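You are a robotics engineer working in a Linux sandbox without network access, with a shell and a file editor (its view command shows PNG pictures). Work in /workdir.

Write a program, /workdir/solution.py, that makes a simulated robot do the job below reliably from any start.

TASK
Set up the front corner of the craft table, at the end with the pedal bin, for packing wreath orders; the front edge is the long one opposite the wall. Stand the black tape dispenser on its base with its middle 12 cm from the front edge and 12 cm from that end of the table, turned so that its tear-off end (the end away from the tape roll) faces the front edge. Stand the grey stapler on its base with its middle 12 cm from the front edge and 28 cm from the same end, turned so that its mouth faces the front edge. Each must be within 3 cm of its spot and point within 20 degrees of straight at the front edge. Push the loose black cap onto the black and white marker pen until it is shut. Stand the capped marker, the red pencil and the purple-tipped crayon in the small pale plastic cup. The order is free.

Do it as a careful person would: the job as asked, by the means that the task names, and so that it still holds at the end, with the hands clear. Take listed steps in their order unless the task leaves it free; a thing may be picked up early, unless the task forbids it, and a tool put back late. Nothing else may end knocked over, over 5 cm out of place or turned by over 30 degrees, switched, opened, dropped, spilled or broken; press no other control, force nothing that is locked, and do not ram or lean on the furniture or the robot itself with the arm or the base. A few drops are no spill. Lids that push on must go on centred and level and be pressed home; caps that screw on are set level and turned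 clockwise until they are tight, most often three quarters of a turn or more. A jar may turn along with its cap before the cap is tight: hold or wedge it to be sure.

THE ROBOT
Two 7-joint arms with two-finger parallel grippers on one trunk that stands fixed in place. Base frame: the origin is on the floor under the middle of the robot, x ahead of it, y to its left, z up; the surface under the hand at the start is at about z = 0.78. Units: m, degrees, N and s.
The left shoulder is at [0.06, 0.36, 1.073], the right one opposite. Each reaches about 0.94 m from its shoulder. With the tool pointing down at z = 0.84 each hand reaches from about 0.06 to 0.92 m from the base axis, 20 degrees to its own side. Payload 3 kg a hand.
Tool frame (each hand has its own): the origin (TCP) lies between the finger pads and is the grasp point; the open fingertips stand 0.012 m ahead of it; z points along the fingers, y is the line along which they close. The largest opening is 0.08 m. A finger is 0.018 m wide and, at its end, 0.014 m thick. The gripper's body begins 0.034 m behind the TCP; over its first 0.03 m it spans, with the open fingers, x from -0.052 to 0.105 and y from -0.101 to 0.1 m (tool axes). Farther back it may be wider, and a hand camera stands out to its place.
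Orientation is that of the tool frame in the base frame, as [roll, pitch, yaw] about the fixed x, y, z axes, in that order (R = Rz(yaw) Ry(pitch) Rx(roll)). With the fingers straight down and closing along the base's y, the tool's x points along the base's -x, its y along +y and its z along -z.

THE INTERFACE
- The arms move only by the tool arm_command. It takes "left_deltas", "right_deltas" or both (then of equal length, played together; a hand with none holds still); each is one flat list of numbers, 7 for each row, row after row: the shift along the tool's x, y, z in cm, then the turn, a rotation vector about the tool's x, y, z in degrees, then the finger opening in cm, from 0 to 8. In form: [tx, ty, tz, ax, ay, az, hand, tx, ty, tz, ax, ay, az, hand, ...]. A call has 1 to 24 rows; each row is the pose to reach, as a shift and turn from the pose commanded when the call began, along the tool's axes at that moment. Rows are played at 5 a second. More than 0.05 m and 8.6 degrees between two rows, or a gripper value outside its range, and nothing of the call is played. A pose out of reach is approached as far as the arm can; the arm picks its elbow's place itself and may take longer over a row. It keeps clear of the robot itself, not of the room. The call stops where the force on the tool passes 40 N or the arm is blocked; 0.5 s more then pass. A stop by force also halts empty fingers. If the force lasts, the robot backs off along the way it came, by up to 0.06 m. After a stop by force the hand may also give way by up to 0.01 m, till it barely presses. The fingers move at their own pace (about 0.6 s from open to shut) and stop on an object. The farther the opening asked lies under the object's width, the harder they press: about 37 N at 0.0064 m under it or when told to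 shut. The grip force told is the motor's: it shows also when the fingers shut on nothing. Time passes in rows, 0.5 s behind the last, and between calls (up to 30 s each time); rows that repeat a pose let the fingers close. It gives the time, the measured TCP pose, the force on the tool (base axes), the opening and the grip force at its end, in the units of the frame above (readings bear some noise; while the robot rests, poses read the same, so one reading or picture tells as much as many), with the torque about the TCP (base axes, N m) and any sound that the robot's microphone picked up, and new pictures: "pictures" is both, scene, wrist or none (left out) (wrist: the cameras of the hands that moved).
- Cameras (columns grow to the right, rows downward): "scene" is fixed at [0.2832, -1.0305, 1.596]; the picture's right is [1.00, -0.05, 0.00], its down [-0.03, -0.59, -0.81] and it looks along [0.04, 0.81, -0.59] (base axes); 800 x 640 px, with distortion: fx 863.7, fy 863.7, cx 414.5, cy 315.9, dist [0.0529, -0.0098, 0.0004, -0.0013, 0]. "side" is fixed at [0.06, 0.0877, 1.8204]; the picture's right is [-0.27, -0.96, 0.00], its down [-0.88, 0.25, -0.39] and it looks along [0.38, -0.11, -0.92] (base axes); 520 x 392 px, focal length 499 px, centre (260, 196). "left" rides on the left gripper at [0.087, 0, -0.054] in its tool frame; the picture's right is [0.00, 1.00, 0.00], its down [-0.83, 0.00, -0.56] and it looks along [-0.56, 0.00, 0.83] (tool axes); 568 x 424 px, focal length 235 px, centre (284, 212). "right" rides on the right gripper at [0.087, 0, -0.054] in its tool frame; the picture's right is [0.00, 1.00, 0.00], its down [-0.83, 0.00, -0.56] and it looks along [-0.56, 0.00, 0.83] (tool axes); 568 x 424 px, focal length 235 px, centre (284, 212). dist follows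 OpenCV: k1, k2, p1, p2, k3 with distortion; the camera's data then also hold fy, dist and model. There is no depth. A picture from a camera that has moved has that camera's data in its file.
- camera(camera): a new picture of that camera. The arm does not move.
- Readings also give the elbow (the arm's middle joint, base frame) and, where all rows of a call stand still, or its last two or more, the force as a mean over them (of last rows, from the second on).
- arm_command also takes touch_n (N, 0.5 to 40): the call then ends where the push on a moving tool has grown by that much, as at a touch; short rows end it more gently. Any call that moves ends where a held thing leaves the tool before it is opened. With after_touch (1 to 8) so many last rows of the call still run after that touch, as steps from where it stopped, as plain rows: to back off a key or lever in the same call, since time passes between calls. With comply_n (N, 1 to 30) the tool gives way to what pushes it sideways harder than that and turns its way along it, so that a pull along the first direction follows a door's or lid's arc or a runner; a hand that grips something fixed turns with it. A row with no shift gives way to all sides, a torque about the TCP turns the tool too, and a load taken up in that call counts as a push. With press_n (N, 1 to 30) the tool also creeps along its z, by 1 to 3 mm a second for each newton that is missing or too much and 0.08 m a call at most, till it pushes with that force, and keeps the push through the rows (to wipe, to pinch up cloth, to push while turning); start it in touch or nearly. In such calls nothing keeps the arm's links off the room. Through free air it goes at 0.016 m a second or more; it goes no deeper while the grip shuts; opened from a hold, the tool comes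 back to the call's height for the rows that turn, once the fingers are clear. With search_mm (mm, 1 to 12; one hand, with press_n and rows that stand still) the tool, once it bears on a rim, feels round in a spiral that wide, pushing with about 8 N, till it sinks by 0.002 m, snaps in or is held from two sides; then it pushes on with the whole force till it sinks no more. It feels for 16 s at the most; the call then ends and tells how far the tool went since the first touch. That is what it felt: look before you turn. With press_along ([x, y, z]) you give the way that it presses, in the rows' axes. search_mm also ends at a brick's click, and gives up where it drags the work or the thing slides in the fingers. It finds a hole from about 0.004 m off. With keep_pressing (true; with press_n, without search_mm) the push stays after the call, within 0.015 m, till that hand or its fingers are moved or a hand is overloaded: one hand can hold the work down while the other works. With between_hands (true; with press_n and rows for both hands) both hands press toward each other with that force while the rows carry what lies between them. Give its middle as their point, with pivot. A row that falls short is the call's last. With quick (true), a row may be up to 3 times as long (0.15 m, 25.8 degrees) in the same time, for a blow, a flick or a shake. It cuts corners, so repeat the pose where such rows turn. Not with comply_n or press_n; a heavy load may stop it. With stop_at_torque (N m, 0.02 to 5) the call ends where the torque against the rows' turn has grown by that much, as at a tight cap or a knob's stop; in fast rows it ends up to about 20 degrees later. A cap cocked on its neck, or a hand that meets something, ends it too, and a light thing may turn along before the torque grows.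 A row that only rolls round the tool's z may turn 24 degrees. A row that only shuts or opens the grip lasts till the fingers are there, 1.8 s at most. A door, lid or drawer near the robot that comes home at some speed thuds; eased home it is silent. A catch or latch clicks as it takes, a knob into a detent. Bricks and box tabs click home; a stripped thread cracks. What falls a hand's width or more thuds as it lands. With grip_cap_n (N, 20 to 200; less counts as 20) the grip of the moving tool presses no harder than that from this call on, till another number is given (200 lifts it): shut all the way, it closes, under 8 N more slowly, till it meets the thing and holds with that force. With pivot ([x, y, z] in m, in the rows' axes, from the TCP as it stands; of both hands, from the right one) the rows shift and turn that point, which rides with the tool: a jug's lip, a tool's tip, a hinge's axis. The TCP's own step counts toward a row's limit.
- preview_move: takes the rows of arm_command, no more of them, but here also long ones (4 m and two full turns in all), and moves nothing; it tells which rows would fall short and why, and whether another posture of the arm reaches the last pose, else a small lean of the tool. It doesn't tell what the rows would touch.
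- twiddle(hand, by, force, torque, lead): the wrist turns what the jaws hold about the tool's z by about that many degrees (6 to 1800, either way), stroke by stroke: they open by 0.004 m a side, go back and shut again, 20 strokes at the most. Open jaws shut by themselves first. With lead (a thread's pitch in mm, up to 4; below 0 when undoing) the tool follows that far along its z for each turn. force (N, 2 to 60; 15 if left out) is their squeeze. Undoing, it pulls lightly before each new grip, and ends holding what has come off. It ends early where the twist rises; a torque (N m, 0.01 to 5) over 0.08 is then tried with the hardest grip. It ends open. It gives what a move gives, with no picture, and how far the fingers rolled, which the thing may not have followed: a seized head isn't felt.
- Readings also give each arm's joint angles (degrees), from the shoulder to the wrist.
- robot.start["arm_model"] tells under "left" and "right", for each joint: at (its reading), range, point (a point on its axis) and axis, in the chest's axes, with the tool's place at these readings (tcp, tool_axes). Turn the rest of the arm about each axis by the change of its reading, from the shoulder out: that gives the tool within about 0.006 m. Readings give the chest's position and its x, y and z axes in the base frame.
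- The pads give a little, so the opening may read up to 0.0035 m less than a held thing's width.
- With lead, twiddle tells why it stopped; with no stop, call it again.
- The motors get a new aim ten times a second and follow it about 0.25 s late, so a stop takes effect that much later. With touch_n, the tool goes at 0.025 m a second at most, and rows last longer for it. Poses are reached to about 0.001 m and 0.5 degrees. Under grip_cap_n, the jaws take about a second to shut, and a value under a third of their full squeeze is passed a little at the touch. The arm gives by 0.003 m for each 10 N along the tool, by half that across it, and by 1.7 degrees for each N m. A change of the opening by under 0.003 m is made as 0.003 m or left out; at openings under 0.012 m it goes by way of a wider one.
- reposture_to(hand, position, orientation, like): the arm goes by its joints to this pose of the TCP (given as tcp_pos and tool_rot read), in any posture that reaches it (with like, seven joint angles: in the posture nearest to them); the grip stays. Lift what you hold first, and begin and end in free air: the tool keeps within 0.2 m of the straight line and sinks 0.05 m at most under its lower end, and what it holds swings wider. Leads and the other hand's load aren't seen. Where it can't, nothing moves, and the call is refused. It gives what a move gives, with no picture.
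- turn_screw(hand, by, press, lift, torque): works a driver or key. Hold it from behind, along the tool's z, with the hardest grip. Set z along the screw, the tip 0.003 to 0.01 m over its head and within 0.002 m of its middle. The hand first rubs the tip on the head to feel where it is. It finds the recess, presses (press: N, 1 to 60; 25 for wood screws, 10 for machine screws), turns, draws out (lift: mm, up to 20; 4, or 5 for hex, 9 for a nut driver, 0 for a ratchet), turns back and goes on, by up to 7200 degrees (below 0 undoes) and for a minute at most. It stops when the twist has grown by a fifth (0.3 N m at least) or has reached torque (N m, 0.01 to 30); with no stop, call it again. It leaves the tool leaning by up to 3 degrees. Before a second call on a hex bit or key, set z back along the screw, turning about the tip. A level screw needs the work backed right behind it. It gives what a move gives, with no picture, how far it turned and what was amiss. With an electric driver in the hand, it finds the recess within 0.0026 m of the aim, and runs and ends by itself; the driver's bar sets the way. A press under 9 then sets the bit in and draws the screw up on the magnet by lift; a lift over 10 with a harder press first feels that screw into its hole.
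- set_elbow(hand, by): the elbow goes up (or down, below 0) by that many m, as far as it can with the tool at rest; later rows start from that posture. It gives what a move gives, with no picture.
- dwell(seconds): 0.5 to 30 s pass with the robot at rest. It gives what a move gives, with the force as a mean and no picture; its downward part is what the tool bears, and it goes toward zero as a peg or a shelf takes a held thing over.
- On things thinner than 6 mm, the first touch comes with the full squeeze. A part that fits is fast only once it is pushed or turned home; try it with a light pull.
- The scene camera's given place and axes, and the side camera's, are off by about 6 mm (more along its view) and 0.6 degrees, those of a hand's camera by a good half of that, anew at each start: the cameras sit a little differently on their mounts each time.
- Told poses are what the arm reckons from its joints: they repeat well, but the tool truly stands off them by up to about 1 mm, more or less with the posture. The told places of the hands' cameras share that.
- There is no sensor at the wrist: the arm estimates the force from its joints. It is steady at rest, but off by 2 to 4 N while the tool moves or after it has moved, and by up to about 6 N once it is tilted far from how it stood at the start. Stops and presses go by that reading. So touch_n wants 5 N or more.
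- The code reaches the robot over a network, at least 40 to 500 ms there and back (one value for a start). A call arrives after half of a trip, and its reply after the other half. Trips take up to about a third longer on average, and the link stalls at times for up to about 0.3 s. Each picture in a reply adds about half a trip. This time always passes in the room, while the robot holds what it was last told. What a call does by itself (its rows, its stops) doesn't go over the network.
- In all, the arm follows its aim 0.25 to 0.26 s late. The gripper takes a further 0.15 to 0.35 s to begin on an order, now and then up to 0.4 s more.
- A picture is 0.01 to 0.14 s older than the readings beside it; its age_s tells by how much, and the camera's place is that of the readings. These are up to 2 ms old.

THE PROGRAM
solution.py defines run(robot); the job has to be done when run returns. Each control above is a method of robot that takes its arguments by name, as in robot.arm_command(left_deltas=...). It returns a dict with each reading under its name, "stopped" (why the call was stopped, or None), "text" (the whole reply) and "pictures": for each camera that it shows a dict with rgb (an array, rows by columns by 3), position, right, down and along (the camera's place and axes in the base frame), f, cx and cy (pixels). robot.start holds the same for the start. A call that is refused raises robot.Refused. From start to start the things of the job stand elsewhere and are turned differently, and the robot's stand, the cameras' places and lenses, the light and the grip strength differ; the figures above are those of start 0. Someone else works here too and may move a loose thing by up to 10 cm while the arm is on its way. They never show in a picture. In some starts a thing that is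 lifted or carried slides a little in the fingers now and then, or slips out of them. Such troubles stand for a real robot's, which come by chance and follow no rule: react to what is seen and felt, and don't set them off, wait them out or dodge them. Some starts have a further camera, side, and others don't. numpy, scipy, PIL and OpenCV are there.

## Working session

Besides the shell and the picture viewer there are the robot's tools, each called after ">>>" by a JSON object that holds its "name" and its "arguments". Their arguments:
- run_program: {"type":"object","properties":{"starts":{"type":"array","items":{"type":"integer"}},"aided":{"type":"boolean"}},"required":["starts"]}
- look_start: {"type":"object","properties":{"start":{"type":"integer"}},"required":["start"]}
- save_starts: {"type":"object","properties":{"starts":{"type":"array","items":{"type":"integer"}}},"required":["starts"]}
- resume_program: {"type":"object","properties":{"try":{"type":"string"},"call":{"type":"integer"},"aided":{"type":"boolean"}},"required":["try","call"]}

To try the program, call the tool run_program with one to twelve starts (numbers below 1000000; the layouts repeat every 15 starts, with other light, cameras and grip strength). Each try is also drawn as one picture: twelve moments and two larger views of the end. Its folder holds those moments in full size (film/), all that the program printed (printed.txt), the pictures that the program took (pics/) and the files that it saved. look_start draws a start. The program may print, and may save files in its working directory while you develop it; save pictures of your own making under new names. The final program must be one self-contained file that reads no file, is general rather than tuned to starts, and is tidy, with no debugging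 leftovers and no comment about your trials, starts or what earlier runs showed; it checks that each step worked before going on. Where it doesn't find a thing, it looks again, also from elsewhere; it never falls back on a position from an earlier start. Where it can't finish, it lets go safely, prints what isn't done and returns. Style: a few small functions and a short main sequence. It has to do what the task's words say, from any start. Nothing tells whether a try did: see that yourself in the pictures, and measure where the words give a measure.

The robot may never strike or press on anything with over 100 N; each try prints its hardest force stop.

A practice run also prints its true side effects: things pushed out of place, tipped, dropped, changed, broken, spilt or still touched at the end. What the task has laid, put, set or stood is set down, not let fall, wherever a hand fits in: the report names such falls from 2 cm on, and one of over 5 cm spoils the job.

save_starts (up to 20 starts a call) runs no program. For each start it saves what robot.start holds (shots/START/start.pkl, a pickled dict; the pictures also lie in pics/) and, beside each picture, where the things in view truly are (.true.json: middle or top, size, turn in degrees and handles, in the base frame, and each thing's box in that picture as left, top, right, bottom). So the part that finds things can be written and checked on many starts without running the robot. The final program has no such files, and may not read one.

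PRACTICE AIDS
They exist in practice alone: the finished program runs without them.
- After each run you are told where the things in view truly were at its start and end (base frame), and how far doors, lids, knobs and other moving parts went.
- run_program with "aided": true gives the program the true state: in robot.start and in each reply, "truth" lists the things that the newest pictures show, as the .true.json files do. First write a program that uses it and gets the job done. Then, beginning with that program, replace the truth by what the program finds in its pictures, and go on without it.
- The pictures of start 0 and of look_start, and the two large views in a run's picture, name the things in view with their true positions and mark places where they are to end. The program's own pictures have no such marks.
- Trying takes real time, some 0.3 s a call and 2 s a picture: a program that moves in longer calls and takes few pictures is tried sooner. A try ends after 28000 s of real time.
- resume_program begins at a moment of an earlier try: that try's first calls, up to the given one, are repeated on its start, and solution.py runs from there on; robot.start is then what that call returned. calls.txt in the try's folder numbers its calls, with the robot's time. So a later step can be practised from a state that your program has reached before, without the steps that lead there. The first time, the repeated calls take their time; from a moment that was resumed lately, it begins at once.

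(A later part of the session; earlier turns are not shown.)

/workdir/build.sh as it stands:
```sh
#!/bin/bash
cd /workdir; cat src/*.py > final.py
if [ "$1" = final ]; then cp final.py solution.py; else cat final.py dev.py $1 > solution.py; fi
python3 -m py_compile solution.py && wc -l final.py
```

```bash
cd /workdir; cat src/50_hand.py
```

```text
# ---------------------------------------------------------------- the hands

Load = namedtuple('Load', 'name place points')      # a held thing, in the tool frame
BODY_POINTS = filled(BODY, 0.012)
CARRY = 0.03                                        # the least height at which things are carried
PALM = extruded(100, (18, -34), (18, -50))           # the edge of the body that the camera sees


class Hand(Arm):
    """An arm with its gripper and camera."""

    def __init__(self, robot, name, readings, table):
        super().__init__(robot.start, name)
        self.robot, self.name, self.readings, self.table = robot, name, readings, table
        self.opening, self.load, self.other = 0.08, None, None
        self.camera_shift, self.heard_snap = np.zeros(3), False

    def read(self, key):
        return np.array(self.readings[f'{self.name}_{key}'])

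    def frame(self):
        return self.read('tcp_pos'), Rotation.from_euler('xyz', self.read('tool_rot'), degrees=True).as_matrix()

    def pose(self):
        tcp, axes = self.frame()
        return np.array([*tcp, azimuth(axes[:, 1]) + 90, np.degrees(np.arctan2(axes[2, 0], -axes[2, 2]))])

    def picture(self):
        return self.robot.camera(camera=self.name)['pictures'][self.name]

    def view(self, picture, frame):
        """A view in which the hand and its load hide no thing by mistake."""
        tcp, axes = frame
        screens = [PALM, *fingers(self.read('grip_width'))] + ([self.load.points] if self.load else [])
        return View(picture, axes @ self.camera_shift).screened([tcp + points @ axes.T for points in screens])

    def look(self):
        return self.view(self.picture(), self.frame())

    def check_load(self):
        """See how the held thing sits in the fingers by now."""
        (name, held, _), (tcp, axes) = self.load, self.frame()
        view = View(self.picture(), axes @ self.camera_shift).screened([tcp + PALM @ axes.T])
        spread = np.array([0.005, 0.001, 0.002, 0.12])

        def slid(by):
            turn = Rotation.from_rotvec([0, by[3], 0])
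            return Place(tcp + axes @ (turn.apply(held.origin) + by[:3]), axes @ turn.apply(held.axis))

        def fit(start, reach):
            return climb(lambda by: 0.4 * view.match(SHAPES[name], slid(by)) + 0.6 * trace(slid(by), reach)
                         - 0.003 * np.sum((by / spread) ** 2), spread * reach / 8, 2, start)
        trace = view.tracer(SHAPES[name], self.load_place())
        starts = [spread * [shift, 0, 0, turn] for shift, turn in product((-1, 0, 1), repeat=2)]
        self.take(name, slid(max((fit(fit(start, 4)[1], 1.5) for start in starts), key=first)[1]))

    def rows(self, poses):
        tcp, axes = self.frame()
        turns = Rotation.from_matrix(axes.T @ tool_axes(poses)).as_rotvec(degrees=True)
        for before, turn in zip(turns, turns[1:]):
            if np.linalg.norm(turn - before) > 180:         # go on past a half turn
                turn *= 1 - 360 / np.linalg.norm(turn)
        rows = np.c_[100 * (poses[:, :3] - tcp) @ axes, turns, np.full(len(poses), 100 * self.opening)]
        return {self.name + '_deltas': rows.ravel().tolist()}

    def play(self, poses, **options):
        """One call of the arm. Tells whether it was stopped."""
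        self.readings.update(self.robot.arm_command(**self.rows(poses), **options))
        self.heard_snap |= 'snap' in self.readings['text']
        for hand in (self, self.other):
            if hand.load and hand.read('grip_width') < 0.55 * WIDTH[hand.load.name]:
                name = hand.load.name
                hand.grip(OPENING[name])
                raise Setback(f'the {name} slipped out of the fingers')
        return bool(self.readings['stopped'])

    def follow(self, steps):
        steps = np.vstack([steps, steps[-1:]])
        for row in range(0, len(steps), 24):
            if self.play(steps[row:row + 24]):
                raise Setback(f'the {self.name} hand was stopped on its way')

    def move(self, *poses):
        """Straight from pose to pose."""
        self.follow(np.vstack([steps_along(ends) for ends in zip([self.pose(), *poses], poses)]))

    def feel(self, pose, force=6):
        """Slowly toward a pose, until a touch has stopped the hand twice at one place. Gives the distance left."""
        least = np.inf
        for _ in range(4):
            way = pose - self.pose()
            way[3] = wrap(way[3])
            steps = np.linspace(pose - way, pose, 2 + int(np.linalg.norm(way[:3]) / 0.0014))[1:]
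            touched = any(self.play(steps[row:row + 24], touch_n=force) for row in range(0, len(steps), 24))
            left = np.linalg.norm(pose[:3] - self.pose()[:3])
            if not touched or abs(left - least) < 0.001:
                break
            least = min(least, left)
        return left

    def grip(self, opening):
        self.opening = opening
        if opening:
            self.load = None
        self.readings.update(self.robot.arm_command(**{self.name + '_deltas': [0] * 6 + [100 * opening]}))
        return self.read('grip_width')

    def take(self, name, place):
        """Note that the fingers hold a thing that was at this place; they have drawn it between them."""
        tcp, axes = self.frame()
        axis = place.axis @ axes * [1, 0, 1]
        place = Place(tcp + axes @ ((place.origin - tcp) @ axes * [1, 0, 1]), axes @ axis / np.linalg.norm(axis))
        self.load = Load(name, Place((place.origin - tcp) @ axes, place.axis @ axes), (placed(CLOUDS[name][::3], place) - tcp) @ axes)
        self.table.places.pop(name, None)

    def load_place(self):
        tcp, axes = self.frame()
        return Place(tcp + axes @ self.load.place.origin, axes @ self.load.place.axis)

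    def points_at(self, poses, opening, with_load=False):
        """Points all over the hand at each pose."""
        points = [BODY_POINTS, filled(fingers(opening), 0.006)] + ([self.load.points] if with_load and self.load else [])
        return np.float32(poses[:, None, :3]) + np.float32(np.vstack(points)) @ np.float32(tool_axes(poses).transpose(0, 2, 1))

    def rate(self, plans, opening, without):
        """How good each row of poses is, by the room round the hand and in its joints; -inf if it won't do."""
        poses, back = np.unique(np.reshape(plans, (-1, 5)).round(3), axis=0, return_inverse=True)
        points = self.points_at(poses, opening)
        room = sum(self.table.clears(points, margin, without) * 1 for margin in (0.002, 0.007, 0.016))
        coarse, near = np.unique(np.round(poses * [50, 50, 50, 1, 1]) / [50, 50, 50, 1, 1], axis=0, return_inverse=True)
        ease = self.solve(coarse)[1][near.ravel()]
        room, ease = (values[back.ravel()].reshape(len(plans), -1).min(1) for values in (room, ease))
        return np.where((room > 0) & (ease > 2), room + np.minimum(ease, 30) / 10, -np.inf)

    def can_follow(self, steps):
        picks = np.unique(np.linspace(0, len(steps) - 1, 24).astype(int))
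        return 'every row is in reach' in self.robot.preview_move(**self.rows(steps[picks]))['text']

    def routes(self, goal):
        """Ways to a pose that clear the things on the table. What is held goes the lowest way, and not over an edge."""
        start = self.pose()
        ways = [self.sweep(start, goal)]
        if self.load:
            aside = np.outer(np.sin(np.linspace(0, np.pi, len(ways[0]))), np.cross(UP, level(azimuth(goal - start))))
            ways += [np.c_[np.linspace(start, goal, len(aside))[:, :3] + bulge * aside, ways[0][:, 3:]]
                     for bulge in (0, 0.06, -0.06, 0.12, -0.12)]
        costs = []
        for way in ways:
            points = self.points_at(way, max(self.opening, self.read('grip_width')), True)
            lifts = self.table.lift(points, 0.018, floor=CARRY - 0.002)
            way[:, 2] += maximum_filter1d(lifts, 9).clip(0)
            costs.append(way[:, 2].mean() + 0.1 * np.linalg.norm(np.diff(way[:, :2], axis=0), axis=1).sum()
                         + (self.load is not None and 3 * (0.1 - self.table.off_edges(way)).clip(0).mean()))
        for way in [ways[k] for k in np.argsort(costs)[:3]] + [shifted(ways[0], more * UP) for more in (0.06, 0.14)]:
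            yield np.vstack([steps_along(part) for part in ([start, way[0]], way, [way[-1], goal])])

    def travel(self, goal, *then):
        """Go to a pose, if the arm can follow a clear way there and on through further poses. Tells whether it went."""
        for steps in self.routes(goal):
            if self.can_follow(np.vstack([steps, *map(steps_along, zip([goal, *then], then))])):
                self.follow(steps)
                return True
        return False

    def unwind(self, goal):
        """Rise well clear of the table and take the easiest posture for a pose over the goal. Tells whether it could."""
        start, goal = (shifted(pose, max(0, self.table.z + 0.3 - pose[2]) * UP) for pose in (self.pose(), goal))
        self.move(start)
        x, y, z, yaw, pitch = goal.tolist()
        with suppress(self.robot.Refused):
            self.readings.update(self.robot.reposture_to(
                hand=self.name, position=[x, y, z], orientation=[180, -pitch, wrap(yaw)], like=self.solve(goal[None])[0][0].tolist()))
        return is_near(self.pose(), goal)

    def is_far_from(self, goal):
        """Whether the way to a pose is long, or begins with the elbow askew."""
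        change = abs(self.polar(goal) - self.polar(self.pose()))
        return (change > [0.25, 45, 1, 60, 60]).any() or abs(self.read('joint angles')[2]) > 45

    def park(self):
        home = np.array([0.4, 0.52 * self.side, self.table.z + 0.37, 180, 0])
        if not (is_near(self.pose(), home) or self.unwind(home) or self.travel(home)):
            raise Setback(f'the {self.name} hand finds no way aside')


Option = namedtuple('Option', 'cost hand poses later aim', defaults=[(), None])


def is_near(pose, other):
    return np.linalg.norm(pose[:3] - other[:3]) < 0.03 and abs(wrap(pose[3:] - other[3:])).max() < 8


def ranked(options, opening, without=()):
    """The options that have room and are in reach, as (score, option), the best first."""
    rated = []
    for hand in sorted({option.hand for option in options}, key=lambda hand: hand.side):
        own = [option for option in options if option.hand is hand]
        effort = abs(hand.polar(np.array([option.poses[0] for option in own])) - hand.polar(hand.pose())) @ [1, 0.01, 1, 0.002, 0.002]
        scores = hand.rate([[*option.poses, *option.later] for option in own], opening, without)
        rated += zip(scores - effort - [option.cost for option in own], own)
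    return sorted((entry for entry in rated if entry[0] > -np.inf), key=first, reverse=True)


def approach(options, opening, without=()):
    """Take a hand to the first pose of the best option that its arm can follow."""
    best = [option for _, option in ranked(options, opening, without)[:8]]
    for number, option in enumerate(best * 2):
        hand = option.hand
        if not hand.other.load:
            hand.other.park()
        if not hand.load:
            hand.opening = opening
        if number == len(best) or not hand.load and hand.is_far_from(option.poses[0]):
            hand.unwind(option.poses[0])
        if hand.travel(*option.poses):
            return option
    raise NoRoom('no hand has room and reach for it')


def home_in(table, name, options, opening, without=()):
    """Approach a thing, look again from there, and start over if that calls for another approach."""
    for _ in range(4):
        hand = approach(options(), opening, without).hand
        table.confirm(name, hand.look())
        best = ranked([option for option in options() if option.hand is hand and is_near(option.poses[0], hand.pose())], opening, without)
        if best:
            return best[0][1]
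    raise Setback(f'the {name} does not stay in its place')
```

```bash
cd /workdir; cat src/60_steps.py src/90_main.py; cat dev.py dev_short.py
```

```text
# ---------------------------------------------------------------- looking round

def look_at(hands, target, yaws, tilt, distance):
    """A view of a target from one of some sides. Gives the view and the side."""
    options = [Option(0, hand, [view_pose(target, yaw, tilt, distance)]) for hand, yaw in product(hands, yaws)]
    option = approach(options, 0.08)
    return option.hand.look(), option.poses[0][3]


def look_from_side(table, hands, name):
    """From the side it shows best which end of a thing is its front."""
    if name not in table.places:
        raise Setback(f'the {name} is not to be seen')
    place = table.places[name]
    yaws = azimuth(place.axis) + np.array([70, 90, 110, 250, 270, 290])
    view, _ = look_at(hands, place.origin + 0.03 * UP, yaws, -50, 0.25)
    table.confirm(name, view)
    place = table.places[name]
    table.places[name] = max((view.refine(SHAPES[name], Place(place.origin, way * place.axis)) for way in (1, -1)),
                             key=first)[1]


def look_into_cup(table, hands, pens):
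    """Find these pens in the cup, from as many sides as it takes and as can be reached."""
    views, yaws = [], list(range(0, 360, 30))
    with suppress(NoRoom):
        while yaws and pens:
            view, side = look_at(hands, table.places['cup'].origin + 0.08 * UP, yaws, -34, 0.26)
            yaws = [yaw for yaw in yaws if abs(wrap(yaw - side)) > 70]
            if table.find('cup', [view]):
                views.append(view)
            if len(views) > 1:
                pens = [name for name in pens if not table.find_in_cup(name, views)]


def overview(table, hands, round_number):
    """Views of the table's front part from three places for each hand; each round takes other places."""
    views, wander = [], 0.04 * level(130 * round_number) * bool(round_number)
    for hand in hands:
        shots = []
        for x, y in ((0.425, 0.28), (0.565, 0.24), (0.705, 0.2)):
            approach([Option(0, hand, [view_pose(np.array([x, y * hand.side, table.z]) + wander, 180, -14, 0.39)])], 0.08)
            shots.append((hand.picture(), hand.frame()))
        if not hand.camera_shift.any():
            hand.camera_shift = camera_shift([picture for picture, _ in shots], hand.read('grip_width'))
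        views += [hand.view(*shot) for shot in shots]
    return views


def feel_table(table, hand):
    """The table's height, by a light touch on a bare spot before the mat."""
    poses = [np.array([*place.origin[:2], table.z + 0.05, 180, 0]) for place in table.free_places('cup', [0])
             if table.off_edges(place.origin) < 0.24]
    hover = approach([Option(0, hand, [pose, shifted(pose, -0.037 * UP)]) for pose in poses], 0.03).poses[0]
    hand.feel(shifted(hover, -0.08 * UP))
    height = hand.pose()[2] - FINGERTIPS
    hand.move(hover)
    return height


def survey(table, hands, round_number):
    """Find the table's corner and height, the first time, and all the things."""
    views = overview(table, hands, round_number)
    if table.corner is None:
        table.locate(views)
        table.take_stock(views)
        table.z = min(feel_table(table, hand) for hand in hands)
        table.locate(views)
    table.take_stock(views)
    pens = [name for name in PENS[not table.shut:] if name in table.pens_in_cup() or name not in table.places]
    if pens and 'cup' in table.places:
        look_into_cup(table, hands, pens)
        table.take_stock(views)


# ---------------------------------------------------------------- taking and setting down

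HOVER = 0.08
# How things are gripped: the TCP's height over the table, the pitches, and the holds as
# (place along the thing, turn of the tool against it), the preferred ones first.
Grip = namedtuple('Grip', 'height pitches holds')
GRIPS = {
    'dispenser': Grip(0.047, (0, -15, 15), [(-0.012, 0), (-0.012, 180)]),
    'stapler': Grip(0.046, (0, -15, 15), [(-0.005, 0), (-0.005, 180)]),
    'marker': Grip(0.014, (0, 10, 20), [(-0.01, 0), (-0.025, 0), (-0.04, 0)]),
    'cap': Grip(0.038, (0,), [(0, turn) for turn in range(0, 360, 30)]),
    'fallen cap': Grip(0.014, (-20,), [(-0.012, 180)]),
    'capped marker': Grip(0.014, (-10, 0), [(0.045, 0), (0.022, 0), (-0.035, 180)]),
    'crayon': Grip(0, (-10,), [(-0.034, 180), (0.03, 0)]),
    'pencil': Grip(0, (-10, 0), [(-0.052, 180), (0.052, 0), (-0.025, 180), (0.025, 0)]),
}


def any_grip(name):
    """The grips that will do just to move a thing."""
    grip = GRIPS[name]
    return grip._replace(pitches=(0, 10, -10, 20), holds=list(product({0} | {at for at, _ in grip.holds}, (0, 180))) + grip.holds)


def grasp_options(table, hands, name, grip, goal=None):
    """Ways to take a thing; with a goal, only those that can also set it down there."""
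    def poses(place, station, turn, pitch):
        heading = 0 if name in UPRIGHT else azimuth(place.axis)
        tips = FINGERTIPS * np.cos(np.radians(pitch)) + 0.009 * abs(np.sin(np.radians(pitch))) + 0.0008
        pose = np.array([*(place.origin + station * level(heading))[:2], table.z + max(grip.height, tips), heading + turn, pitch])
        return [shifted(pose, HOVER * UP), pose]
    return [Option(0.5 * order + 0.3 * rank * (name not in UPRIGHT), hand, poses(table.places[name], *hold, pitch),
                   poses(goal, *hold, pitch) if goal else ())
            for hand, (rank, hold), (order, pitch) in product(hands, enumerate(grip.holds), enumerate(grip.pitches))]


def fetch(table, hands, name, grip, goal=None):
    """Take a thing with the hand that suits best. Gives that hand."""
    option = home_in(table, name, lambda: grasp_options(table, hands, name, grip, goal), OPENING[name], [name])
    hand, (hover, pose) = option.hand, option.poses
    hand.move(hover, shifted(pose, 0.04 * UP))
    if hand.feel(pose, 8) > 0.004 or abs(hand.grip(0) + 0.001 - WIDTH[name]) > 0.2 * WIDTH[name]:
        hand.grip(OPENING[name])
        hand.move(hover)
        raise Setback(f'the fingers missed the {name}')
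    hand.take(name, table.places[name])
    return hand


def pose_holding(hand, point, axis, target, direction, yaw):
    """The pose with this yaw that brings a point and an axis of the tool frame to a target and a direction."""
    pitch = np.arctan2(direction[2], direction @ level(yaw)) + np.arctan2(axis[2], axis[0])
    return pose_with(point, target, yaw, wrap(np.degrees(pitch)))


def set_down(table, hand, goals):
    """Set the held thing down on the table at the best of some (cost, place)."""
    name, held, points = hand.load
    options = []
    for (cost, goal), turn in product(goals, range(0, 360, 30 if name in UPRIGHT else 180)):
        pose = pose_holding(hand, *held, *goal, turn + (0 if name in UPRIGHT else azimuth(goal.axis)))
        excess = max(0, abs(pose[4]) - 60)
        pose = pose_with(held.origin, goal.origin, pose[3], pose[4].clip(-60, 60))
        pose[2] = table.z - (points @ tool_axes(pose)[2]).min()
        if excess < 40:
            options.append(Option(cost + excess / 10, hand, [shifted(pose, CARRY * UP), pose, shifted(pose, HOVER * UP)], aim=goal))
    option = approach(options, OPENING[name])
    if hand.feel(shifted(option.poses[1], -0.008 * UP)) > CARRY:
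        hand.move(option.poses[2])
        raise Setback(f'something is in the way of the {name}')
    hand.grip(OPENING[name])
    table.places[name] = option.aim
    hand.move(option.poses[2])
    table.find(name, [hand.look()])


def put_aside(table, hand):
    """Set the held thing down where both hands reach it."""
    middle = np.array([0.5, 0.15 * hand.side * bool(hand.other.load)])
    places = table.free_places(hand.load.name, (90, 270, 0, 180))
    set_down(table, hand, [(15 * np.linalg.norm(place.origin[:2] - middle) - place.axis[1], place) for place in places])


def move_away(table, hands, names):
    """Put aside the first of these things that a hand can take."""
    for name in names:
        if name in GRIPS and not (name in PENS and table.is_done(name)):
            with suppress(NoRoom):
                return put_aside(table, fetch(table, hands, name, any_grip(name)))
    raise NoRoom('what is in the way cannot be moved')


def obtain(table, hands, name, takers, goal=None):
    """Take a thing for its job with one of the takers; if need be, first move it or what is in the way."""
    if name not in table.places:
        raise Setback(f'the {name} is not to be seen')
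    with suppress(NoRoom):
        return fetch(table, takers, name, GRIPS[name], goal)
    if any(hand.load for hand in hands):
        raise NoRoom(f'no free hand can take the {name}')
    options = grasp_options(table, hands, name, any_grip(name))
    move_away(table, hands, [other for other in (name, *table.places) if ranked(options, OPENING[name], [name, other])])
    return fetch(table, takers, name, GRIPS[name], goal)


# ---------------------------------------------------------------- the jobs

def stand_on_spot(table, hands, name):
    goal = table.goal(name)
    for other in table.things_at(name, goal):
        move_away(table, hands, [other])
    look_from_side(table, hands, name)
    set_down(table, obtain(table, hands, name, hands, goal), [(0, goal)])
    look_from_side(table, hands, name)
    if not table.is_done(name):
        raise Setback(f'the {name} is off its spot')


def stand_cap_up(table, hands):
    """Stand a fallen cap on its mouth, which shows as a pitch-black disc."""
    origin, axis = table.places['fallen cap']
    view, _ = look_at(hands, origin, azimuth(axis) + np.array([-15, 0, 15, 165, 180, 195]), -45, 0.2)
    table.confirm('fallen cap', view)
    origin, axis = table.places['fallen cap']
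    near = axis * np.sign(axis @ (view.origin - origin))
    is_mouth = view.maps['void'][view.covered([placed(turned((22.5, 5)), Place(origin, near))], 0)].mean() > 100
    table.places['fallen cap'] = Place(origin, near if is_mouth else -near)
    hand = obtain(table, hands, 'fallen cap', hands)
    hand.load = hand.load._replace(name='cap')
    put_aside(table, hand)


def meeting_pose(hand, point, gap=0):
    """The pose that holds the marker's nib at a point, slanting up to the right, or the cap's mouth a gap before it."""
    name, held, _ = hand.load
    way = (level(270) + UP) / np.sqrt(2)
    return pose_holding(hand, held.origin + ENDS[name][1] * held.axis, held.axis, point + gap * way, hand.side * way, 270)


def push_cap_on(holder, pusher, point):
    """One try from where both hands stand ready. Tells whether the cap snapped on."""
    for hand, gap in ((pusher, 0.04), (holder, 0)):
        hand.check_load()
        hand.move(meeting_pose(hand, point, gap))
    far, near, home = (meeting_pose(pusher, point, gap) for gap in (0.04, 0.008, -0.031))
    pusher.move(near)
    pusher.heard_snap = False
    pusher.feel(home)
    if not pusher.heard_snap:
        pusher.play(np.array([pusher.pose()] * 10), press_n=26, search_mm=5, press_along=pusher.load.place.axis.tolist())
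    if not pusher.heard_snap:
        pusher.move(near, far)
    return pusher.heard_snap


def shut_marker(table, hands):
    """The left hand holds the marker and the right one pushes the cap on; it then carries both."""
    holder, pusher = hands
    if 'fallen cap' in table.places:
        stand_cap_up(table, hands)
    if 'cap' not in table.places or not ranked(grasp_options(table, [pusher], 'cap', GRIPS['cap']), OPENING['cap'], ['cap']):
        put_aside(table, obtain(table, hands, 'cap', hands))
    obtain(table, hands, 'marker', [holder])
    points = [np.array([table.spot(inward, 0)[0], y, table.z + height])
              for inward, y, height in product((0.15, 0.2, 0.25), (0, 0.06, -0.06), (0.14, 0.17, 0.2, 0.28))]
    poses = [meeting_pose(holder, point) for point in points]
    point = approach([Option(10 * pose[2], holder, [shifted(pose, [0, 0.14, 0]), pose], aim=point)
                      for pose, point in zip(poses, points)], OPENING['marker']).aim
    obtain(table, hands, 'cap', [pusher])
    approach([Option(0, pusher, [meeting_pose(pusher, point, gap) for gap in (0.04, -0.031)])], OPENING['cap'])
    holder.move(meeting_pose(holder, point))
    if not any(push_cap_on(holder, pusher, point) for _ in range(3)):
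        for hand in hands:
            hand.move(shifted(hand.pose(), [0, 0.14 * hand.side, 0]))
        raise Setback('the cap does not snap on')
    table.shut, cap = True, pusher.load_place()
    holder.grip(OPENING['marker'])
    pusher.take('capped marker', Place(cap.origin + 0.0525 * cap.axis, -cap.axis))
    holder.move(shifted(holder.pose(), -0.06 * holder.frame()[1][:, 2]))


def widest_gap(table, radius, slant, yaw):
    """Where on the cup's floor a pen that comes down along a slant has most room, and how much. Its aim is least sure toward yaw."""
    cup, heights = table.places['cup'].origin, np.linspace(CUP_FLOOR[0], 0.13, 23)[:, None]
    spots = cup + np.array([[0, 0, 0], *(size * level(turn) for size in (0.008, 0.014, 0.017) for turn in range(0, 360, 15))])
    lines = spots[:, None] + 0.03 * UP + (heights - 0.03) * slant + np.reshape([0, -0.006, 0.006], (3, 1, 1, 1)) * level(yaw)
    off = np.linalg.norm((lines - cup)[..., :2], axis=-1)
    gaps = [CUP_FLOOR[1] + 0.003 - off[..., 0], CUP_RIM[1] - off[..., 10]]
    for name in table.pens_in_cup():
        origin, axis = table.places[name]
        nearest = origin + np.clip((lines - origin) @ axis, *ENDS[name])[..., None] * axis
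        gaps.append(np.linalg.norm(lines - nearest, axis=-1).min(-1) - WIDTH[name] / 2)
    room = np.min(gaps, 0) - radius
    room = (room[0] + room.min(0)) / 2
    return lines[0, room.argmax(), 0], room.max()


def cup_options(table, hand, name, held):
    """Ways to stand a held pen in the cup: from a look beside the cup, over it, down into it, and away."""
    foot, top = sorted((held.origin + end * held.axis for end in ENDS[name]), key=np.linalg.norm)[::-1]
    options = []
    for yaw, lean in product(range(0, 360, 15), (-15, -8, 0, 8, 15)):
        slant = UP + np.tan(np.radians(lean)) * level(yaw)
        spot, room = widest_gap(table, WIDTH[name] / 2, slant, yaw)
        pose = pose_holding(hand, foot, top - foot, spot, slant, yaw)
        over, (_, aside, back) = shifted(pose, 0.085 * slant), -tool_axes(pose).T
        if room > -0.003 and abs(pose[4]) < 95:
            cost = -400 * min(room, 0.006) + 6 * slant[1] * (name == 'capped marker')
            beside = shifted(over * [1, 1, 1, 1, 0.7], 0.1 * back * [1, 1, 0])
            options += [Option(cost, hand, [shifted(beside, way * aside), over, pose, shifted(pose, 0.06 * back)]) for way in (0.08, -0.08)]
    return options


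def lower_into_cup(table, hand):
    name = hand.load.name

    def options():
        if abs(hand.load.place.axis[2]) > 0.7:      # a pen that lies behind the fingers is seen too slantwise
            hand.check_load()
        return cup_options(table, hand, *hand.load[:2])
    start, over, pose, away = home_in(table, 'cup', options, WIDTH[name] + 0.008).poses
    hand.move(start, over, (3 * over + pose) / 4)
    short, cup = hand.feel(pose + (pose - over) / 8), table.places['cup']
    table.find('cup', [hand.look()])
    if short > 0.022 or np.linalg.norm(table.places['cup'].origin - cup.origin) > 0.02:
        hand.move(over, start)
        raise Setback(f'the {name} does not reach the bottom of the cup')
    table.places[name] = hand.load_place()
    hand.grip(WIDTH[name] + 0.01)
    hand.move(away)


def stand_in_cup(table, hands, name):
    if 'cup' not in table.places:
        raise Setback('the cup is not to be seen')
    if name == 'capped marker' and not table.shut:
        shut_marker(table, hands)
    else:
        station, turn = GRIPS[name].holds[0]
        held = Place(np.array([-abs(station), 0, 0.009]), level(turn))
        obtain(table, hands, name, [hand for hand in hands if ranked(cup_options(table, hand, name, held), WIDTH[name] + 0.008)])
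    lower_into_cup(table, next(hand for hand in hands if hand.load))
    look_into_cup(table, hands, table.pens_in_cup())
    if name not in table.seen_in_cup:
        raise Setback(f'the {name} is not to be seen in the cup')


JOBS = {'capped marker': stand_in_cup, 'dispenser': stand_on_spot, 'stapler': stand_on_spot,
        'crayon': stand_in_cup, 'pencil': stand_in_cup}


ROUNDS, TRIES = 16, 6       # surveys in all, and tries at one job


def let_go(table, hands):
    """Set down whatever is still held, and take the hands out of the way."""
    for hand in hands[::-1]:
        if hand.load:
            put_aside(table, hand)
    for hand in hands:
        hand.park()


def give_up(table, hands):
    """The last resort: lower what is held straight down and open the fingers."""
    for hand in hands:
        with suppress(Setback):
            if hand.load:
                hand.feel(shifted(hand.pose(), (table.z - hand.pose()[2]) * UP))
                hand.grip(OPENING[hand.load.name])
                hand.move(shifted(hand.pose(), 0.15 * UP))


def report(table):
    for name in JOBS:
        if not table.is_done(name):
            print(f'Not done: the {name} is not in its place.')
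        elif name in PENS and name not in table.seen_in_cup:
            print(f'Not confirmed: the {name} was stood in the cup but is not to be seen there.')
        else:
            print(f'Done: the {name} is in its place.')


def run(robot):
    table, readings = Table(), dict(robot.start)
    hands = left, right = [Hand(robot, name, readings, table) for name in ('left', 'right')]
    left.other, right.other = right, left
    failures = dict.fromkeys([None, *JOBS], 0)
    for round_number in range(ROUNDS):
        name = None
        try:
            if round_number:
                let_go(table, hands)
            survey(table, hands, round_number)
            to_do = [name for name in JOBS if not table.is_done(name) and failures[name] < TRIES]
            if not to_do:
                break
            for name in sorted(to_do, key=lambda name: (name == 'pencil', failures[name] // 2)):
                JOBS[name](table, hands, name)
        except (Setback, robot.Refused) as trouble:
            print(f'Setback: {trouble}')
            failures[name] += 1
    with suppress(Setback, robot.Refused):
        let_go(table, hands)
    give_up(table, hands)
    report(table)


# ======== dev logging (not part of the final program)
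import pickle, time, traceback, os
TN = {'tape dispenser': 'dispenser', 'stapler': 'stapler', 'marker pen': 'marker', 'marker pen cap': 'cap', 'pencil': 'pencil', 'crayon': 'crayon', 'glue stick cup': 'cup'}
DEV = dict(n=0, calls=0, truth={}, table=None, hands=[], depth=0)
LOG = open('log.txt', 'w')
np.set_printoptions(precision=3, suppress=True, linewidth=200)
def log(*a):
    print(f"[{DEV['calls']}]", '  ' * DEV['depth'], *a, file=LOG, flush=True)
class Spy:
    def __init__(s, r): s.r = r; s.start = r.start; s.Refused = r.Refused; s.last = r.start
    def __getattr__(s, k):
        def call(**kw):
            DEV['calls'] += 1
            try: out = getattr(s.r, k)(**kw)
            except s.Refused as e:
                DEV['calls'] -= 1; log('REFUSED', k, e, {a: np.round(b, 2).tolist() for a, b in kw.items() if a in ('position', 'orientation')}); raise
            if k == 'preview_move':
                if 'every row' not in out['text']: log('PREVIEW', out['text'][:160].replace('\n', ' '))
            elif k == 'camera':
                h = kw['camera']; DEV['n'] += 1
                tag = [f.name for f in traceback.extract_stack() if f.name in STEPS][-1:]
                d = {a: b for a, b in s.last.items() if a not in ('pictures', 'arm_model', 'text')}
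                hand = [x for x in DEV['hands'] if x.name == h][0]
                d.update(pic=out['pictures'][h], cam=h, truth=out.get('truth'), shift=hand.camera_shift, load=hand.load and (hand.load.name, tuple(hand.load.place), hand.load.points),
                         places={a: tuple(b) for a, b in hand.table.places.items()}, z=hand.table.z, call=DEV['calls'])
                pickle.dump(d, open(f"{DEV['n']:03d}_{tag[0]}.pkl", 'wb'))
                for t in out.get('truth') or []:
                    n = TN.get(t['name'])
                    if n:
                        old = DEV['truth'].get(n)
                        if old is None or np.linalg.norm(np.array(old['centre']) - t['centre']) > 0.003: log('  truth', n, t['centre'], t['yaw'], t['tilt'], 'pic', DEV['n'])
                        DEV['truth'][n] = t
            else:
                s.last = out
                if k != 'arm_command' and any(h.load and h.name == kw.get('hand') for h in DEV['hands']): log(k, kw.get('hand'), 'WITH LOAD')
                if out.get('heard'): log('HEARD', out['heard'])
                if out['stopped'] and 'as much as was asked' not in out['stopped']: log('STOP', out['stopped'][:200])
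            return out
        return call
STEPS = 'survey overview feel_table look_from_side look_into_cup fetch set_down put_aside stand_on_spot shut_marker lower_into_cup stand_in_cup let_go push_cap_on stand_cap_up'.split()
def traced(f):
    def g(*a, **kw):
        log('>', f.__name__, *[x if isinstance(x, str) else x.name for x in a if isinstance(x, (str, Hand))]); DEV['depth'] += 1
        try: return f(*a, **kw)
        except Setback as e:
            if not hasattr(e, 'seen'): e.seen = 1; log('SETBACK', e)
            raise
        finally: DEV['depth'] -= 1
    g.__name__ = f.__name__
    return g
for _n in STEPS:
    if _n in globals(): globals()[_n] = traced(globals()[_n])
JOBS = {k: globals()[f.__name__] for k, f in JOBS.items()}
def after(cls, name, say):
    f = getattr(cls, name) if cls else globals()[name]
    def g(*a, **kw):
        out = f(*a, **kw); say(out, *a); return out
    if cls: setattr(cls, name, g)
    else: globals()[name] = g
def _err(t, name):
    tr = DEV['truth'].get(name.split()[-1]); p = t.places.get(name)
    if not tr or not p: return p and (p.origin, p.axis)
    c = p.origin + (0.03 * UP if name == 'cup' else 0)
    return 'err mm', ((c - tr['centre']) * 1000).round(1).tolist(), 'az', round(azimuth(p.axis)), 'tilt', round(np.degrees(np.arccos(abs(p.axis[2])))), 'true', tr['yaw'], tr['tilt']
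after(Table, 'find', lambda ok, t, name, views: len(views) == 1 and log('find', name, ok, round(views[0].match(SHAPES[name], t.places[name]), 2), *_err(t, name)))
after(Table, 'find_in_cup', lambda ok, t, name, views: log('in cup', name, ok, ok and [round(v.match(over_rim(name, t.places['cup'], t.places[name]), t.places[name]), 2) for v in views], *(_err(t, name) or [])))
after(Table, 'take_stock', lambda _, t, views: log('stock', round(t.z, 4), t.corner.origin, {n: p.origin[:2].round(3).tolist() for n, p in t.places.items()}))
after(Hand, '__init__', lambda _, h, *a: DEV['hands'].append(h))
after(Hand, 'feel', lambda left, h, *a: log('feel', h.name, 'left mm', round(left * 1000, 1), 'F', h.read('force')))
after(Hand, 'grip', lambda w, h, o: log('grip', h.name, o, w))
after(None, 'approach', lambda o, *a: a[1] != 0.08 and log('approach', o.hand.name, o.poses[0], 'j', o.hand.read('joint angles').round().astype(int)))
def _cl(self, f=Hand.check_load):
    n, a, _ = self.load; f(self); b = self.load.place; tcp, axes = self.frame(); t = DEV['truth'].get(n.split()[-1])
    ang = lambda p: round(np.degrees(np.arctan2(p.axis[2], p.axis[0])), 1)
    log('check', n, 'before', (a.origin[::2] * 1000).round(1), ang(a), 'after', (b.origin[::2] * 1000).round(1), ang(b), 'tilt', round(np.degrees(np.arccos(abs(self.load_place().axis[2])))), 'true', t and ((np.array(t['centre']) - tcp) @ axes * 1000)[::2].round(1), t and t['tilt'])
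Hand.check_load = _cl
after(None, 'camera_shift', lambda o, *a: log('camera', o * 1000))
_run = run
def run(robot):
    t0 = time.process_time(); spy = Spy(robot)
    try: _run(spy)
    except Exception: log(traceback.format_exc()); raise
    print('cpu', round(time.process_time() - t0), 'calls', DEV['calls'], 'MB', __import__('resource').getrusage(0).ru_maxrss // 1024)
ROUNDS = 6
```

```bash
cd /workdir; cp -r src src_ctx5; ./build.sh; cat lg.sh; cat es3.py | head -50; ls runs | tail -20
```

```text
1283 final.py
#!/bin/bash
# lg.sh run from to
awk -F'[][]' -v a=${2:-0} -v b=${3:-99999} '$2>=a && $2<=b' runs/$1/log.txt | grep -v -E "stock|camera|feel_table|PREVIEW|> (look_|overview|stand_|set_down|lower)" | sed -E 's/ +/ /g; s/ \(the readings.*//; s/; the commanded.*//' | cut -c1-${W:-150}
# agreement of true and false candidates in overviews: python3 es3.py parity
from data import *
def sets():
    for s in range(15):
        D=[pickle.load(open(f,'rb')) for f in sorted(glob.glob(f'runs/00[89]_start{s}/0*.pkl'))]
        for d in D: d['T']={NAMES[t['name']]:t for t in d['truth'] if t['name'] in NAMES}
        yield f'L{s}',D
    for r in sorted(glob.glob('runs/01[7-9]_start*'))+['runs/011_start2']:
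        D=list(frames(r+'/*_overview.pkl'))
        for k in sorted({0,1,len(D)//6-1}):
            if len(D)>=6*k+6 and D[6*k]['T']: yield r[5:]+f'.{k}',D[6*k:6*k+6]
for i,(tag,D) in enumerate(sets()):
    if i%2!=int(sys.argv[1]): continue
    sh={h:camera_shift([d['pic'] for d in D if d['cam']==h],0.08) for h in('left','right')}
    V=[mkview(d,d['cam'],d['pic'],sh[d['cam']]) for d in D]; T={n:t for d in D for n,t in d['T'].items()}
    t=Table(); t.locate(V); t.shut='cap' in T and T['cap']['centre'][2]>.83; t.take_stock(V); t.clutter[:]=0; out=[]
    for name in ('dispenser','stapler','cup','capped marker' if t.shut else 'marker','pencil','crayon')+(() if t.shut else CAPS):
        tr=T.get(name.split()[-1]); on=tr and tr['centre'][2]<.82 and name!='fallen cap'
        found=[]
        for v in V:
            low,high=np.maximum(v.origin[:2]-[.25,.42],t.corner.origin[:2]),v.origin[:2]+[.25,.42]
            found+=v.search(name,np.transpose([low,high]),.78)
        found.sort(key=first,reverse=True); good=[0]; bad=[0]
        for m,p in found:
            if not t.clears(np.array([[*p.origin[:2],.78]]),.008,[name,*(CAPS if name in CAPS else ())]): continue
            e=np.linalg.norm((p.origin-tr['centre'])[:2]) if on else 9
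            L=good if e<.012 else bad if e>.03 else None
            if L is not None and len(L)<6: L.append(agreement(name,p,V))
        out.append(f"{name[:4]} {max(good)*100:2.0f}/{max(bad)*100:2.0f}"+('' if (name in t.places)==bool(on) else '!'))
    print(tag.ljust(14),' '.join(out),flush=True)
016_start10
016_start11
016_start12
016_start3
016_start7
016_start9
017_start13
017_start14
017_start2
017_start7
017_start9
018_start2
019_start30
019_start31
019_start33
019_start34
019_start35
019_start36
019_start37
019_start38
```

>>> {"name": "run_program", "arguments": {"starts": [30,32,39,40,41,42,43,44], "aided": true}}

```text
start 30: the program ran to its end; ended at 532 s after 246 calls; force stops 0; side effects: none; picture: runs/020_start30/film.png
truly, at the start (base frame, m): marker pen middle [0.491, -0.06, 0.789], turned 0.0 degrees; glue stick cup middle [0.578, 0.0, 0.81], turned 92.0 degrees; pencil middle [0.3, 0.03, 0.784], turned -90.0 degrees; crayon middle [0.438, 0.185, 0.784], turned -142.0 degrees; tape dispenser middle [0.43, 0.05, 0.816], turned -120.0 degrees; craft table right corner top [0.38, -0.16, 0.78], turned -90.0 degrees; stapler middle [0.342, 0.365, 0.796], turned -90.0 degrees; bead jar lid middle [0.765, -0.205, 0.859], turned -90.0 degrees; stapler arm middle [0.342, 0.364, 0.821], turned to -0.0 degrees (shut 0.0, open 9.0); sponge middle [0.68, -0.29, 0.796]; bead jar middle [0.765, -0.205, 0.821], turned -90.0 degrees; marker pen cap middle [0.49, -0.26, 0.802], turned -90.0 degrees; small bowl middle [0.66, -0.13, 0.801], turned -90.0 degrees; brush water jar middle [0.82, -0.31, 0.822], turned -90.0 degrees; paint dish middle [0.835, -0.11, 0.793], turned -90.0 degrees
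truly, at the end (base frame, m): marker pen middle [0.578, -0.015, 0.84], turned -180.0 degrees; glue stick cup middle [0.578, -0.001, 0.81], turned 92.0 degrees; pencil middle [0.597, 0.023, 0.86], turned -104.0 degrees; crayon middle [0.563, -0.004, 0.825], turned -49.0 degrees; tape dispenser middle [0.371, -0.257, 0.816], turned 0.0 degrees; craft table right corner top [0.38, -0.16, 0.78], turned -90.0 degrees; stapler middle [0.37, -0.097, 0.796], turned 0.0 degrees
truly, parts that move: stapler arm turns from 0 (shut) to 9 (open) degrees: -0 at the start, -0 to 0.4 on the way, -0 at the end
Done: the capped marker is in its place.
Done: the dispenser is in its place.
Done: the stapler is in its place.
Done: the crayon is in its place.
Done: the pencil is in its place.
cpu 100 calls 245 MB 438

start 32: the program ran to its end; ended at 678 s after 299 calls; force stops 0; side effects: none; picture: runs/020_start32/film.png
truly, at the start (base frame, m): marker pen middle [0.541, -0.06, 0.789], turned 0.0 degrees; glue stick cup middle [0.635, 0.009, 0.81], turned -163.0 degrees; pencil middle [0.35, 0.03, 0.784], turned -90.0 degrees; crayon middle [0.386, 0.391, 0.784], turned -78.0 degrees; tape dispenser middle [0.499, 0.117, 0.816], turned -120.0 degrees; craft table right corner top [0.43, -0.16, 0.78], turned -90.0 degrees; stapler middle [0.347, 0.24, 0.796], turned -90.0 degrees; stapler arm middle [0.347, 0.239, 0.821], turned to -0.0 degrees (shut 0.0, open 9.0); marker pen cap middle [0.54, -0.26, 0.802], turned -90.0 degrees; bead jar lid middle [0.815, -0.205, 0.859], turned -90.0 degrees; sponge middle [0.73, -0.29, 0.796]; small bowl middle [0.71, -0.13, 0.801], turned -90.0 degrees; bead jar middle [0.815, -0.205, 0.821], turned -90.0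 degrees
truly, at the end (base frame, m): marker pen middle [0.637, -0.006, 0.84], turned -179.0 degrees; glue stick cup middle [0.636, 0.008, 0.81], turned -164.0 degrees; pencil middle [0.649, -0.019, 0.86], turned 90.0 degrees; crayon middle [0.62, 0.008, 0.827], turned 134.0 degrees; tape dispenser middle [0.421, -0.261, 0.816], turned 0.0 degrees; craft table right corner top [0.43, -0.16, 0.78], turned -90.0 degrees; stapler middle [0.42, -0.1, 0.796], turned 0.0 degrees
truly, parts that move: stapler arm turns from 0 (shut) to 9 (open) degrees: -0 at the start, -0 to 0.2 on the way, -0 at the end
Setback: the dispenser slipped out of the fingers
Done: the capped marker is in its place.
Done: the dispenser is in its place.
Done: the stapler is in its place.
Done: the crayon is in its place.
Done: the pencil is in its place.
cpu 131 calls 299 MB 431

start 39: the program ran to its end; ended at 606 s after 259 calls; force stops 0; side effects: none; picture: runs/020_start39/film.png
truly, at the start (base frame, m): marker pen middle [0.541, -0.16, 0.789], turned 0.0 degrees; glue stick cup middle [0.747, -0.042, 0.81], turned 21.0 degrees; pencil middle [0.327, -0.015, 0.784], turned -84.0 degrees; crayon middle [0.468, 0.269, 0.784], turned -57.0 degrees; tape dispenser middle [0.492, 0.017, 0.816], turned -120.0 degrees; craft table right corner top [0.43, -0.26, 0.78], turned -90.0 degrees; stapler middle [0.313, 0.257, 0.796], turned -90.0 degrees; marker pen cap middle [0.54, -0.36, 0.802], turned -90.0 degrees; welcome sign middle [0.813, 0.422, 0.801], turned -84.0 degrees; stapler arm middle [0.313, 0.256, 0.821], turned to -0.0 degrees (shut 0.0, open 9.0); small bowl middle [0.71, -0.23, 0.801], turned -90.0 degrees; tied mesh curl middle [0.858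, 0.505, 0.814], its own corners [[0.872, 0.494, 0.81], [0.87, 0.535, 0.813], [0.854, 0.53, 0.812], [0.843, 0.477, 0.81]], 100% lying open
truly, at the end (base frame, m): marker pen middle [0.745, -0.057, 0.841], turned -174.0 degrees; glue stick cup middle [0.746, -0.042, 0.81], turned 22.0 degrees; pencil middle [0.725, -0.021, 0.861], turned -75.0 degrees; crayon middle [0.752, -0.03, 0.824], turned -57.0 degrees; tape dispenser middle [0.421, -0.36, 0.816], turned 0.0 degrees; craft table right corner top [0.43, -0.26, 0.78], turned -90.0 degrees; stapler middle [0.419, -0.201, 0.796], turned 0.0 degrees
truly, parts that move: stapler arm turns from 0 (shut) to 9 (open) degrees: -0 at the start, -0 to -0 on the way, -0 at the end
Done: the capped marker is in its place.
Done: the dispenser is in its place.
Done: the stapler is in its place.
Done: the crayon is in its place.
Done: the pencil is in its place.
cpu 123 calls 259 MB 466

start 40: the program ran to its end; ended at 555 s after 249 calls; force stops 0; side effects: none; picture: runs/020_start40/film.png
truly, at the start (base frame, m): marker pen middle [0.541, -0.16, 0.789], turned 0.0 degrees; glue stick cup middle [0.614, -0.125, 0.81], turned 6.0 degrees; pencil middle [0.35, -0.07, 0.784], turned -90.0 degrees; crayon middle [0.498, 0.365, 0.784], turned -7.0 degrees; tape dispenser middle [0.48, -0.05, 0.816], turned -120.0 degrees; craft table right corner top [0.43, -0.26, 0.78], turned -90.0 degrees; stapler middle [0.332, 0.241, 0.796], turned -90.0 degrees; marker pen cap middle [0.54, -0.36, 0.802], turned -90.0 degrees; small bowl middle [0.71, -0.23, 0.801], turned -90.0 degrees; sponge middle [0.73, -0.39, 0.796]; bead jar lid middle [0.815, -0.305, 0.859], turned -90.0 degrees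; stapler arm middle [0.332, 0.24, 0.821], turned to -0.0 degrees (shut 0.0, open 9.0)
truly, at the end (base frame, m): marker pen middle [0.614, -0.096, 0.841], turned -179.0 degrees; glue stick cup middle [0.612, -0.081, 0.81], turned -5.0 degrees; pencil middle [0.604, -0.053, 0.863], turned -107.0 degrees; crayon middle [0.606, -0.071, 0.823], turned -108.0 degrees; tape dispenser middle [0.42, -0.357, 0.816], turned 0.0 degrees; craft table right corner top [0.43, -0.26, 0.78], turned -90.0 degrees; stapler middle [0.42, -0.197, 0.796], turned 0.0 degrees
truly, parts that move: stapler arm turns from 0 (shut) to 9 (open) degrees: -0 at the start, -0 to 0.1 on the way, -0 at the end
Done: the capped marker is in its place.
Done: the dispenser is in its place.
Done: the stapler is in its place.
Done: the crayon is in its place.
Done: the pencil is in its place.
cpu 111 calls 249 MB 430

start 41: the program ran to its end; ended at 838 s after 392 calls; force stops 0; side effects: none; picture: runs/020_start41/film.png
truly, at the start (base frame, m): marker pen middle [0.541, -0.16, 0.789], turned 0.0 degrees; glue stick cup middle [0.681, -0.112, 0.81], turned 1.0 degrees; pencil middle [0.366, -0.025, 0.784], turned -100.0 degrees; crayon middle [0.527, 0.296, 0.784], turned -35.0 degrees; tape dispenser middle [0.52, 0.0, 0.816], turned -120.0 degrees; craft table right corner top [0.43, -0.26, 0.78], turned -90.0 degrees; stapler middle [0.4, 0.309, 0.796], turned -90.0 degrees; marker pen cap middle [0.54, -0.36, 0.802], turned -90.0 degrees; stapler arm middle [0.4, 0.308, 0.821], turned to -0.0 degrees (shut 0.0, open 9.0); small bowl middle [0.71, -0.23, 0.801], turned -90.0 degrees; sponge middle [0.73, -0.39, 0.796]
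truly, at the end (base frame, m): marker pen middle [0.678, -0.128, 0.842], turned 120.0 degrees; glue stick cup middle [0.681, -0.112, 0.81], turned 1.0 degrees; pencil middle [0.655, -0.126, 0.861], turned 55.0 degrees; crayon middle [0.684, -0.104, 0.823], turned -150.0 degrees; tape dispenser middle [0.421, -0.36, 0.816], turned 1.0 degrees; craft table right corner top [0.43, -0.26, 0.78], turned -90.0 degrees; stapler middle [0.419, -0.2, 0.796], turned 0.0 degrees
truly, parts that move: stapler arm turns from 0 (shut) to 9 (open) degrees: -0 at the start, -0 to 0.4 on the way, -0 at the end
Setback: the cap slipped out of the fingers
Setback: the fallen cap slipped out of the fingers
Done: the capped marker is in its place.
Done: the dispenser is in its place.
Done: the stapler is in its place.
Done: the crayon is in its place.
Done: the pencil is in its place.
cpu 131 calls 392 MB 448

start 42: the program ran to its end; ended at 720 s after 359 calls; force stops 0; side effects: none; picture: runs/020_start42/film.png
truly, at the start (base frame, m): marker pen middle [0.691, -0.11, 0.789], turned 0.0 degrees; glue stick cup middle [0.741, 0.017, 0.81], turned 101.0 degrees; pencil middle [0.468, 0.077, 0.784], turned 92.0 degrees; crayon middle [0.637, 0.186, 0.784], turned -40.0 degrees; tape dispenser middle [0.63, 0.0, 0.816], turned -120.0 degrees; craft table right corner top [0.58, -0.21, 0.78], turned -90.0 degrees; stapler middle [0.467, 0.327, 0.796], turned -90.0 degrees; marker pen cap middle [0.69, -0.31, 0.802], turned -90.0 degrees; stapler arm middle [0.467, 0.325, 0.821], turned to -0.0 degrees (shut 0.0, open 9.0); small bowl middle [0.86, -0.18, 0.801], turned -90.0 degrees; sponge middle [0.88, -0.34, 0.796]; bead jar lid middle [0.965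, -0.255, 0.859], turned -90.0 degrees
truly, at the end (base frame, m): marker pen middle [0.737, 0.002, 0.84], turned -178.0 degrees; glue stick cup middle [0.741, 0.016, 0.81], turned 101.0 degrees; pencil middle [0.724, 0.015, 0.87], turned 121.0 degrees; crayon middle [0.735, 0.032, 0.827], turned -134.0 degrees; tape dispenser middle [0.569, -0.311, 0.816], turned 0.0 degrees; craft table right corner top [0.58, -0.21, 0.78], turned -90.0 degrees; stapler middle [0.57, -0.148, 0.796], turned 0.0 degrees
truly, parts that move: stapler arm turns from 0 (shut) to 9 (open) degrees: -0 at the start, -0 to 0.3 on the way, -0 at the end
Setback: the cap does not snap on
Setback: the dispenser slipped out of the fingers
Done: the capped marker is in its place.
Done: the dispenser is in its place.
Done: the stapler is in its place.
Done: the crayon is in its place.
Done: the pencil is in its place.
cpu 127 calls 358 MB 434

start 43: the program ran to its end; ended at 590 s after 260 calls; force stops 0; side effects: none; picture: runs/020_start43/film.png
truly, at the start (base frame, m): marker pen middle [0.541, 0.04, 0.789], turned 0.0 degrees; glue stick cup middle [0.598, 0.121, 0.81], turned -67.0 degrees; pencil middle [0.352, 0.206, 0.784], turned -106.0 degrees; crayon middle [0.547, 0.307, 0.784], turned 13.0 degrees; tape dispenser middle [0.48, 0.15, 0.816], turned -120.0 degrees; craft table right corner top [0.43, -0.06, 0.78], turned -90.0 degrees; stapler middle [0.562, 0.5, 0.796], turned -90.0 degrees; marker pen cap middle [0.54, -0.16, 0.802], turned -90.0 degrees; bead jar lid middle [0.815, -0.105, 0.859], turned -90.0 degrees; small bowl middle [0.71, -0.03, 0.801], turned -90.0 degrees; stapler arm middle [0.562, 0.498, 0.821], turned to -0.0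 degrees (shut 0.0, open 9.0); sponge middle [0.73, -0.19, 0.796]; bead jar middle [0.815, -0.105, 0.821], turned -90.0 degrees
truly, at the end (base frame, m): marker pen middle [0.592, 0.107, 0.841], turned -170.0 degrees; glue stick cup middle [0.599, 0.121, 0.81], turned -67.0 degrees; pencil middle [0.602, 0.09, 0.862], turned -100.0 degrees; crayon middle [0.6, 0.137, 0.826], turned -32.0 degrees; tape dispenser middle [0.422, -0.158, 0.816], turned 0.0 degrees; craft table right corner top [0.43, -0.06, 0.78], turned -90.0 degrees; stapler middle [0.421, 0.002, 0.796], turned 0.0 degrees
truly, parts that move: stapler arm turns from 0 (shut) to 9 (open) degrees: -0 at the start, -0 to 4.5 on the way, -0 at the end
Done: the capped marker is in its place.
Done: the dispenser is in its place.
Done: the stapler is in its place.
Done: the crayon is in its place.
Done: the pencil is in its place.
cpu 106 calls 260 MB 431

start 44: the program ran to its end; ended at 776 s after 475 calls; force stops 0; side effects: none; picture: runs/020_start44/film.png
truly, at the start (base frame, m): marker pen middle [0.491, 0.04, 0.789], turned 0.0 degrees; glue stick cup middle [0.565, 0.098, 0.81], turned 170.0 degrees; pencil middle [0.263, 0.138, 0.784], turned -94.0 degrees; crayon middle [0.362, 0.53, 0.784], turned 136.0 degrees; tape dispenser middle [0.451, 0.221, 0.816], turned -120.0 degrees; craft table right corner top [0.38, -0.06, 0.78], turned -90.0 degrees; stapler middle [0.266, 0.341, 0.796], turned -90.0 degrees; bead jar lid middle [0.765, -0.105, 0.859], turned -90.0 degrees; small bowl middle [0.66, -0.03, 0.801], turned -90.0 degrees; marker pen cap middle [0.49, -0.16, 0.802], turned -90.0 degrees; stapler arm middle [0.266, 0.34, 0.821], turned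 to -0.0 degrees (shut 0.0, open 9.0); bead jar middle [0.765, -0.105, 0.821], turned -90.0 degrees; sponge middle [0.68, -0.19, 0.796]; brush water jar middle [0.82, -0.21, 0.822], turned -90.0 degrees; welcome sign middle [0.763, 0.622, 0.801], turned -84.0 degrees; paint dish middle [0.835, -0.01, 0.793], turned -90.0 degrees
truly, at the end (base frame, m): marker pen middle [0.565, 0.083, 0.84], turned -179.0 degrees; glue stick cup middle [0.565, 0.097, 0.81], turned 170.0 degrees; pencil middle [0.578, 0.069, 0.859], turned 92.0 degrees; crayon middle [0.549, 0.094, 0.83], turned -84.0 degrees; tape dispenser middle [0.37, -0.159, 0.816], turned -1.0 degrees; craft table right corner top [0.38, -0.06, 0.78], turned -90.0 degrees; stapler middle [0.37, 0.001, 0.796], turned 0.0 degrees
truly, parts that move: stapler arm turns from 0 (shut) to 9 (open) degrees: -0 at the start, -0 to -0 on the way, -0 at the end
Setback: the dispenser slipped out of the fingers
Setback: the pencil is not to be seen in the cup
Done: the capped marker is in its place.
Done: the dispenser is in its place.
Done: the stapler is in its place.
Done: the crayon is in its place.
Not confirmed: the pencil was stood in the cup but is not to be seen there.
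cpu 153 calls 459 MB 457
```

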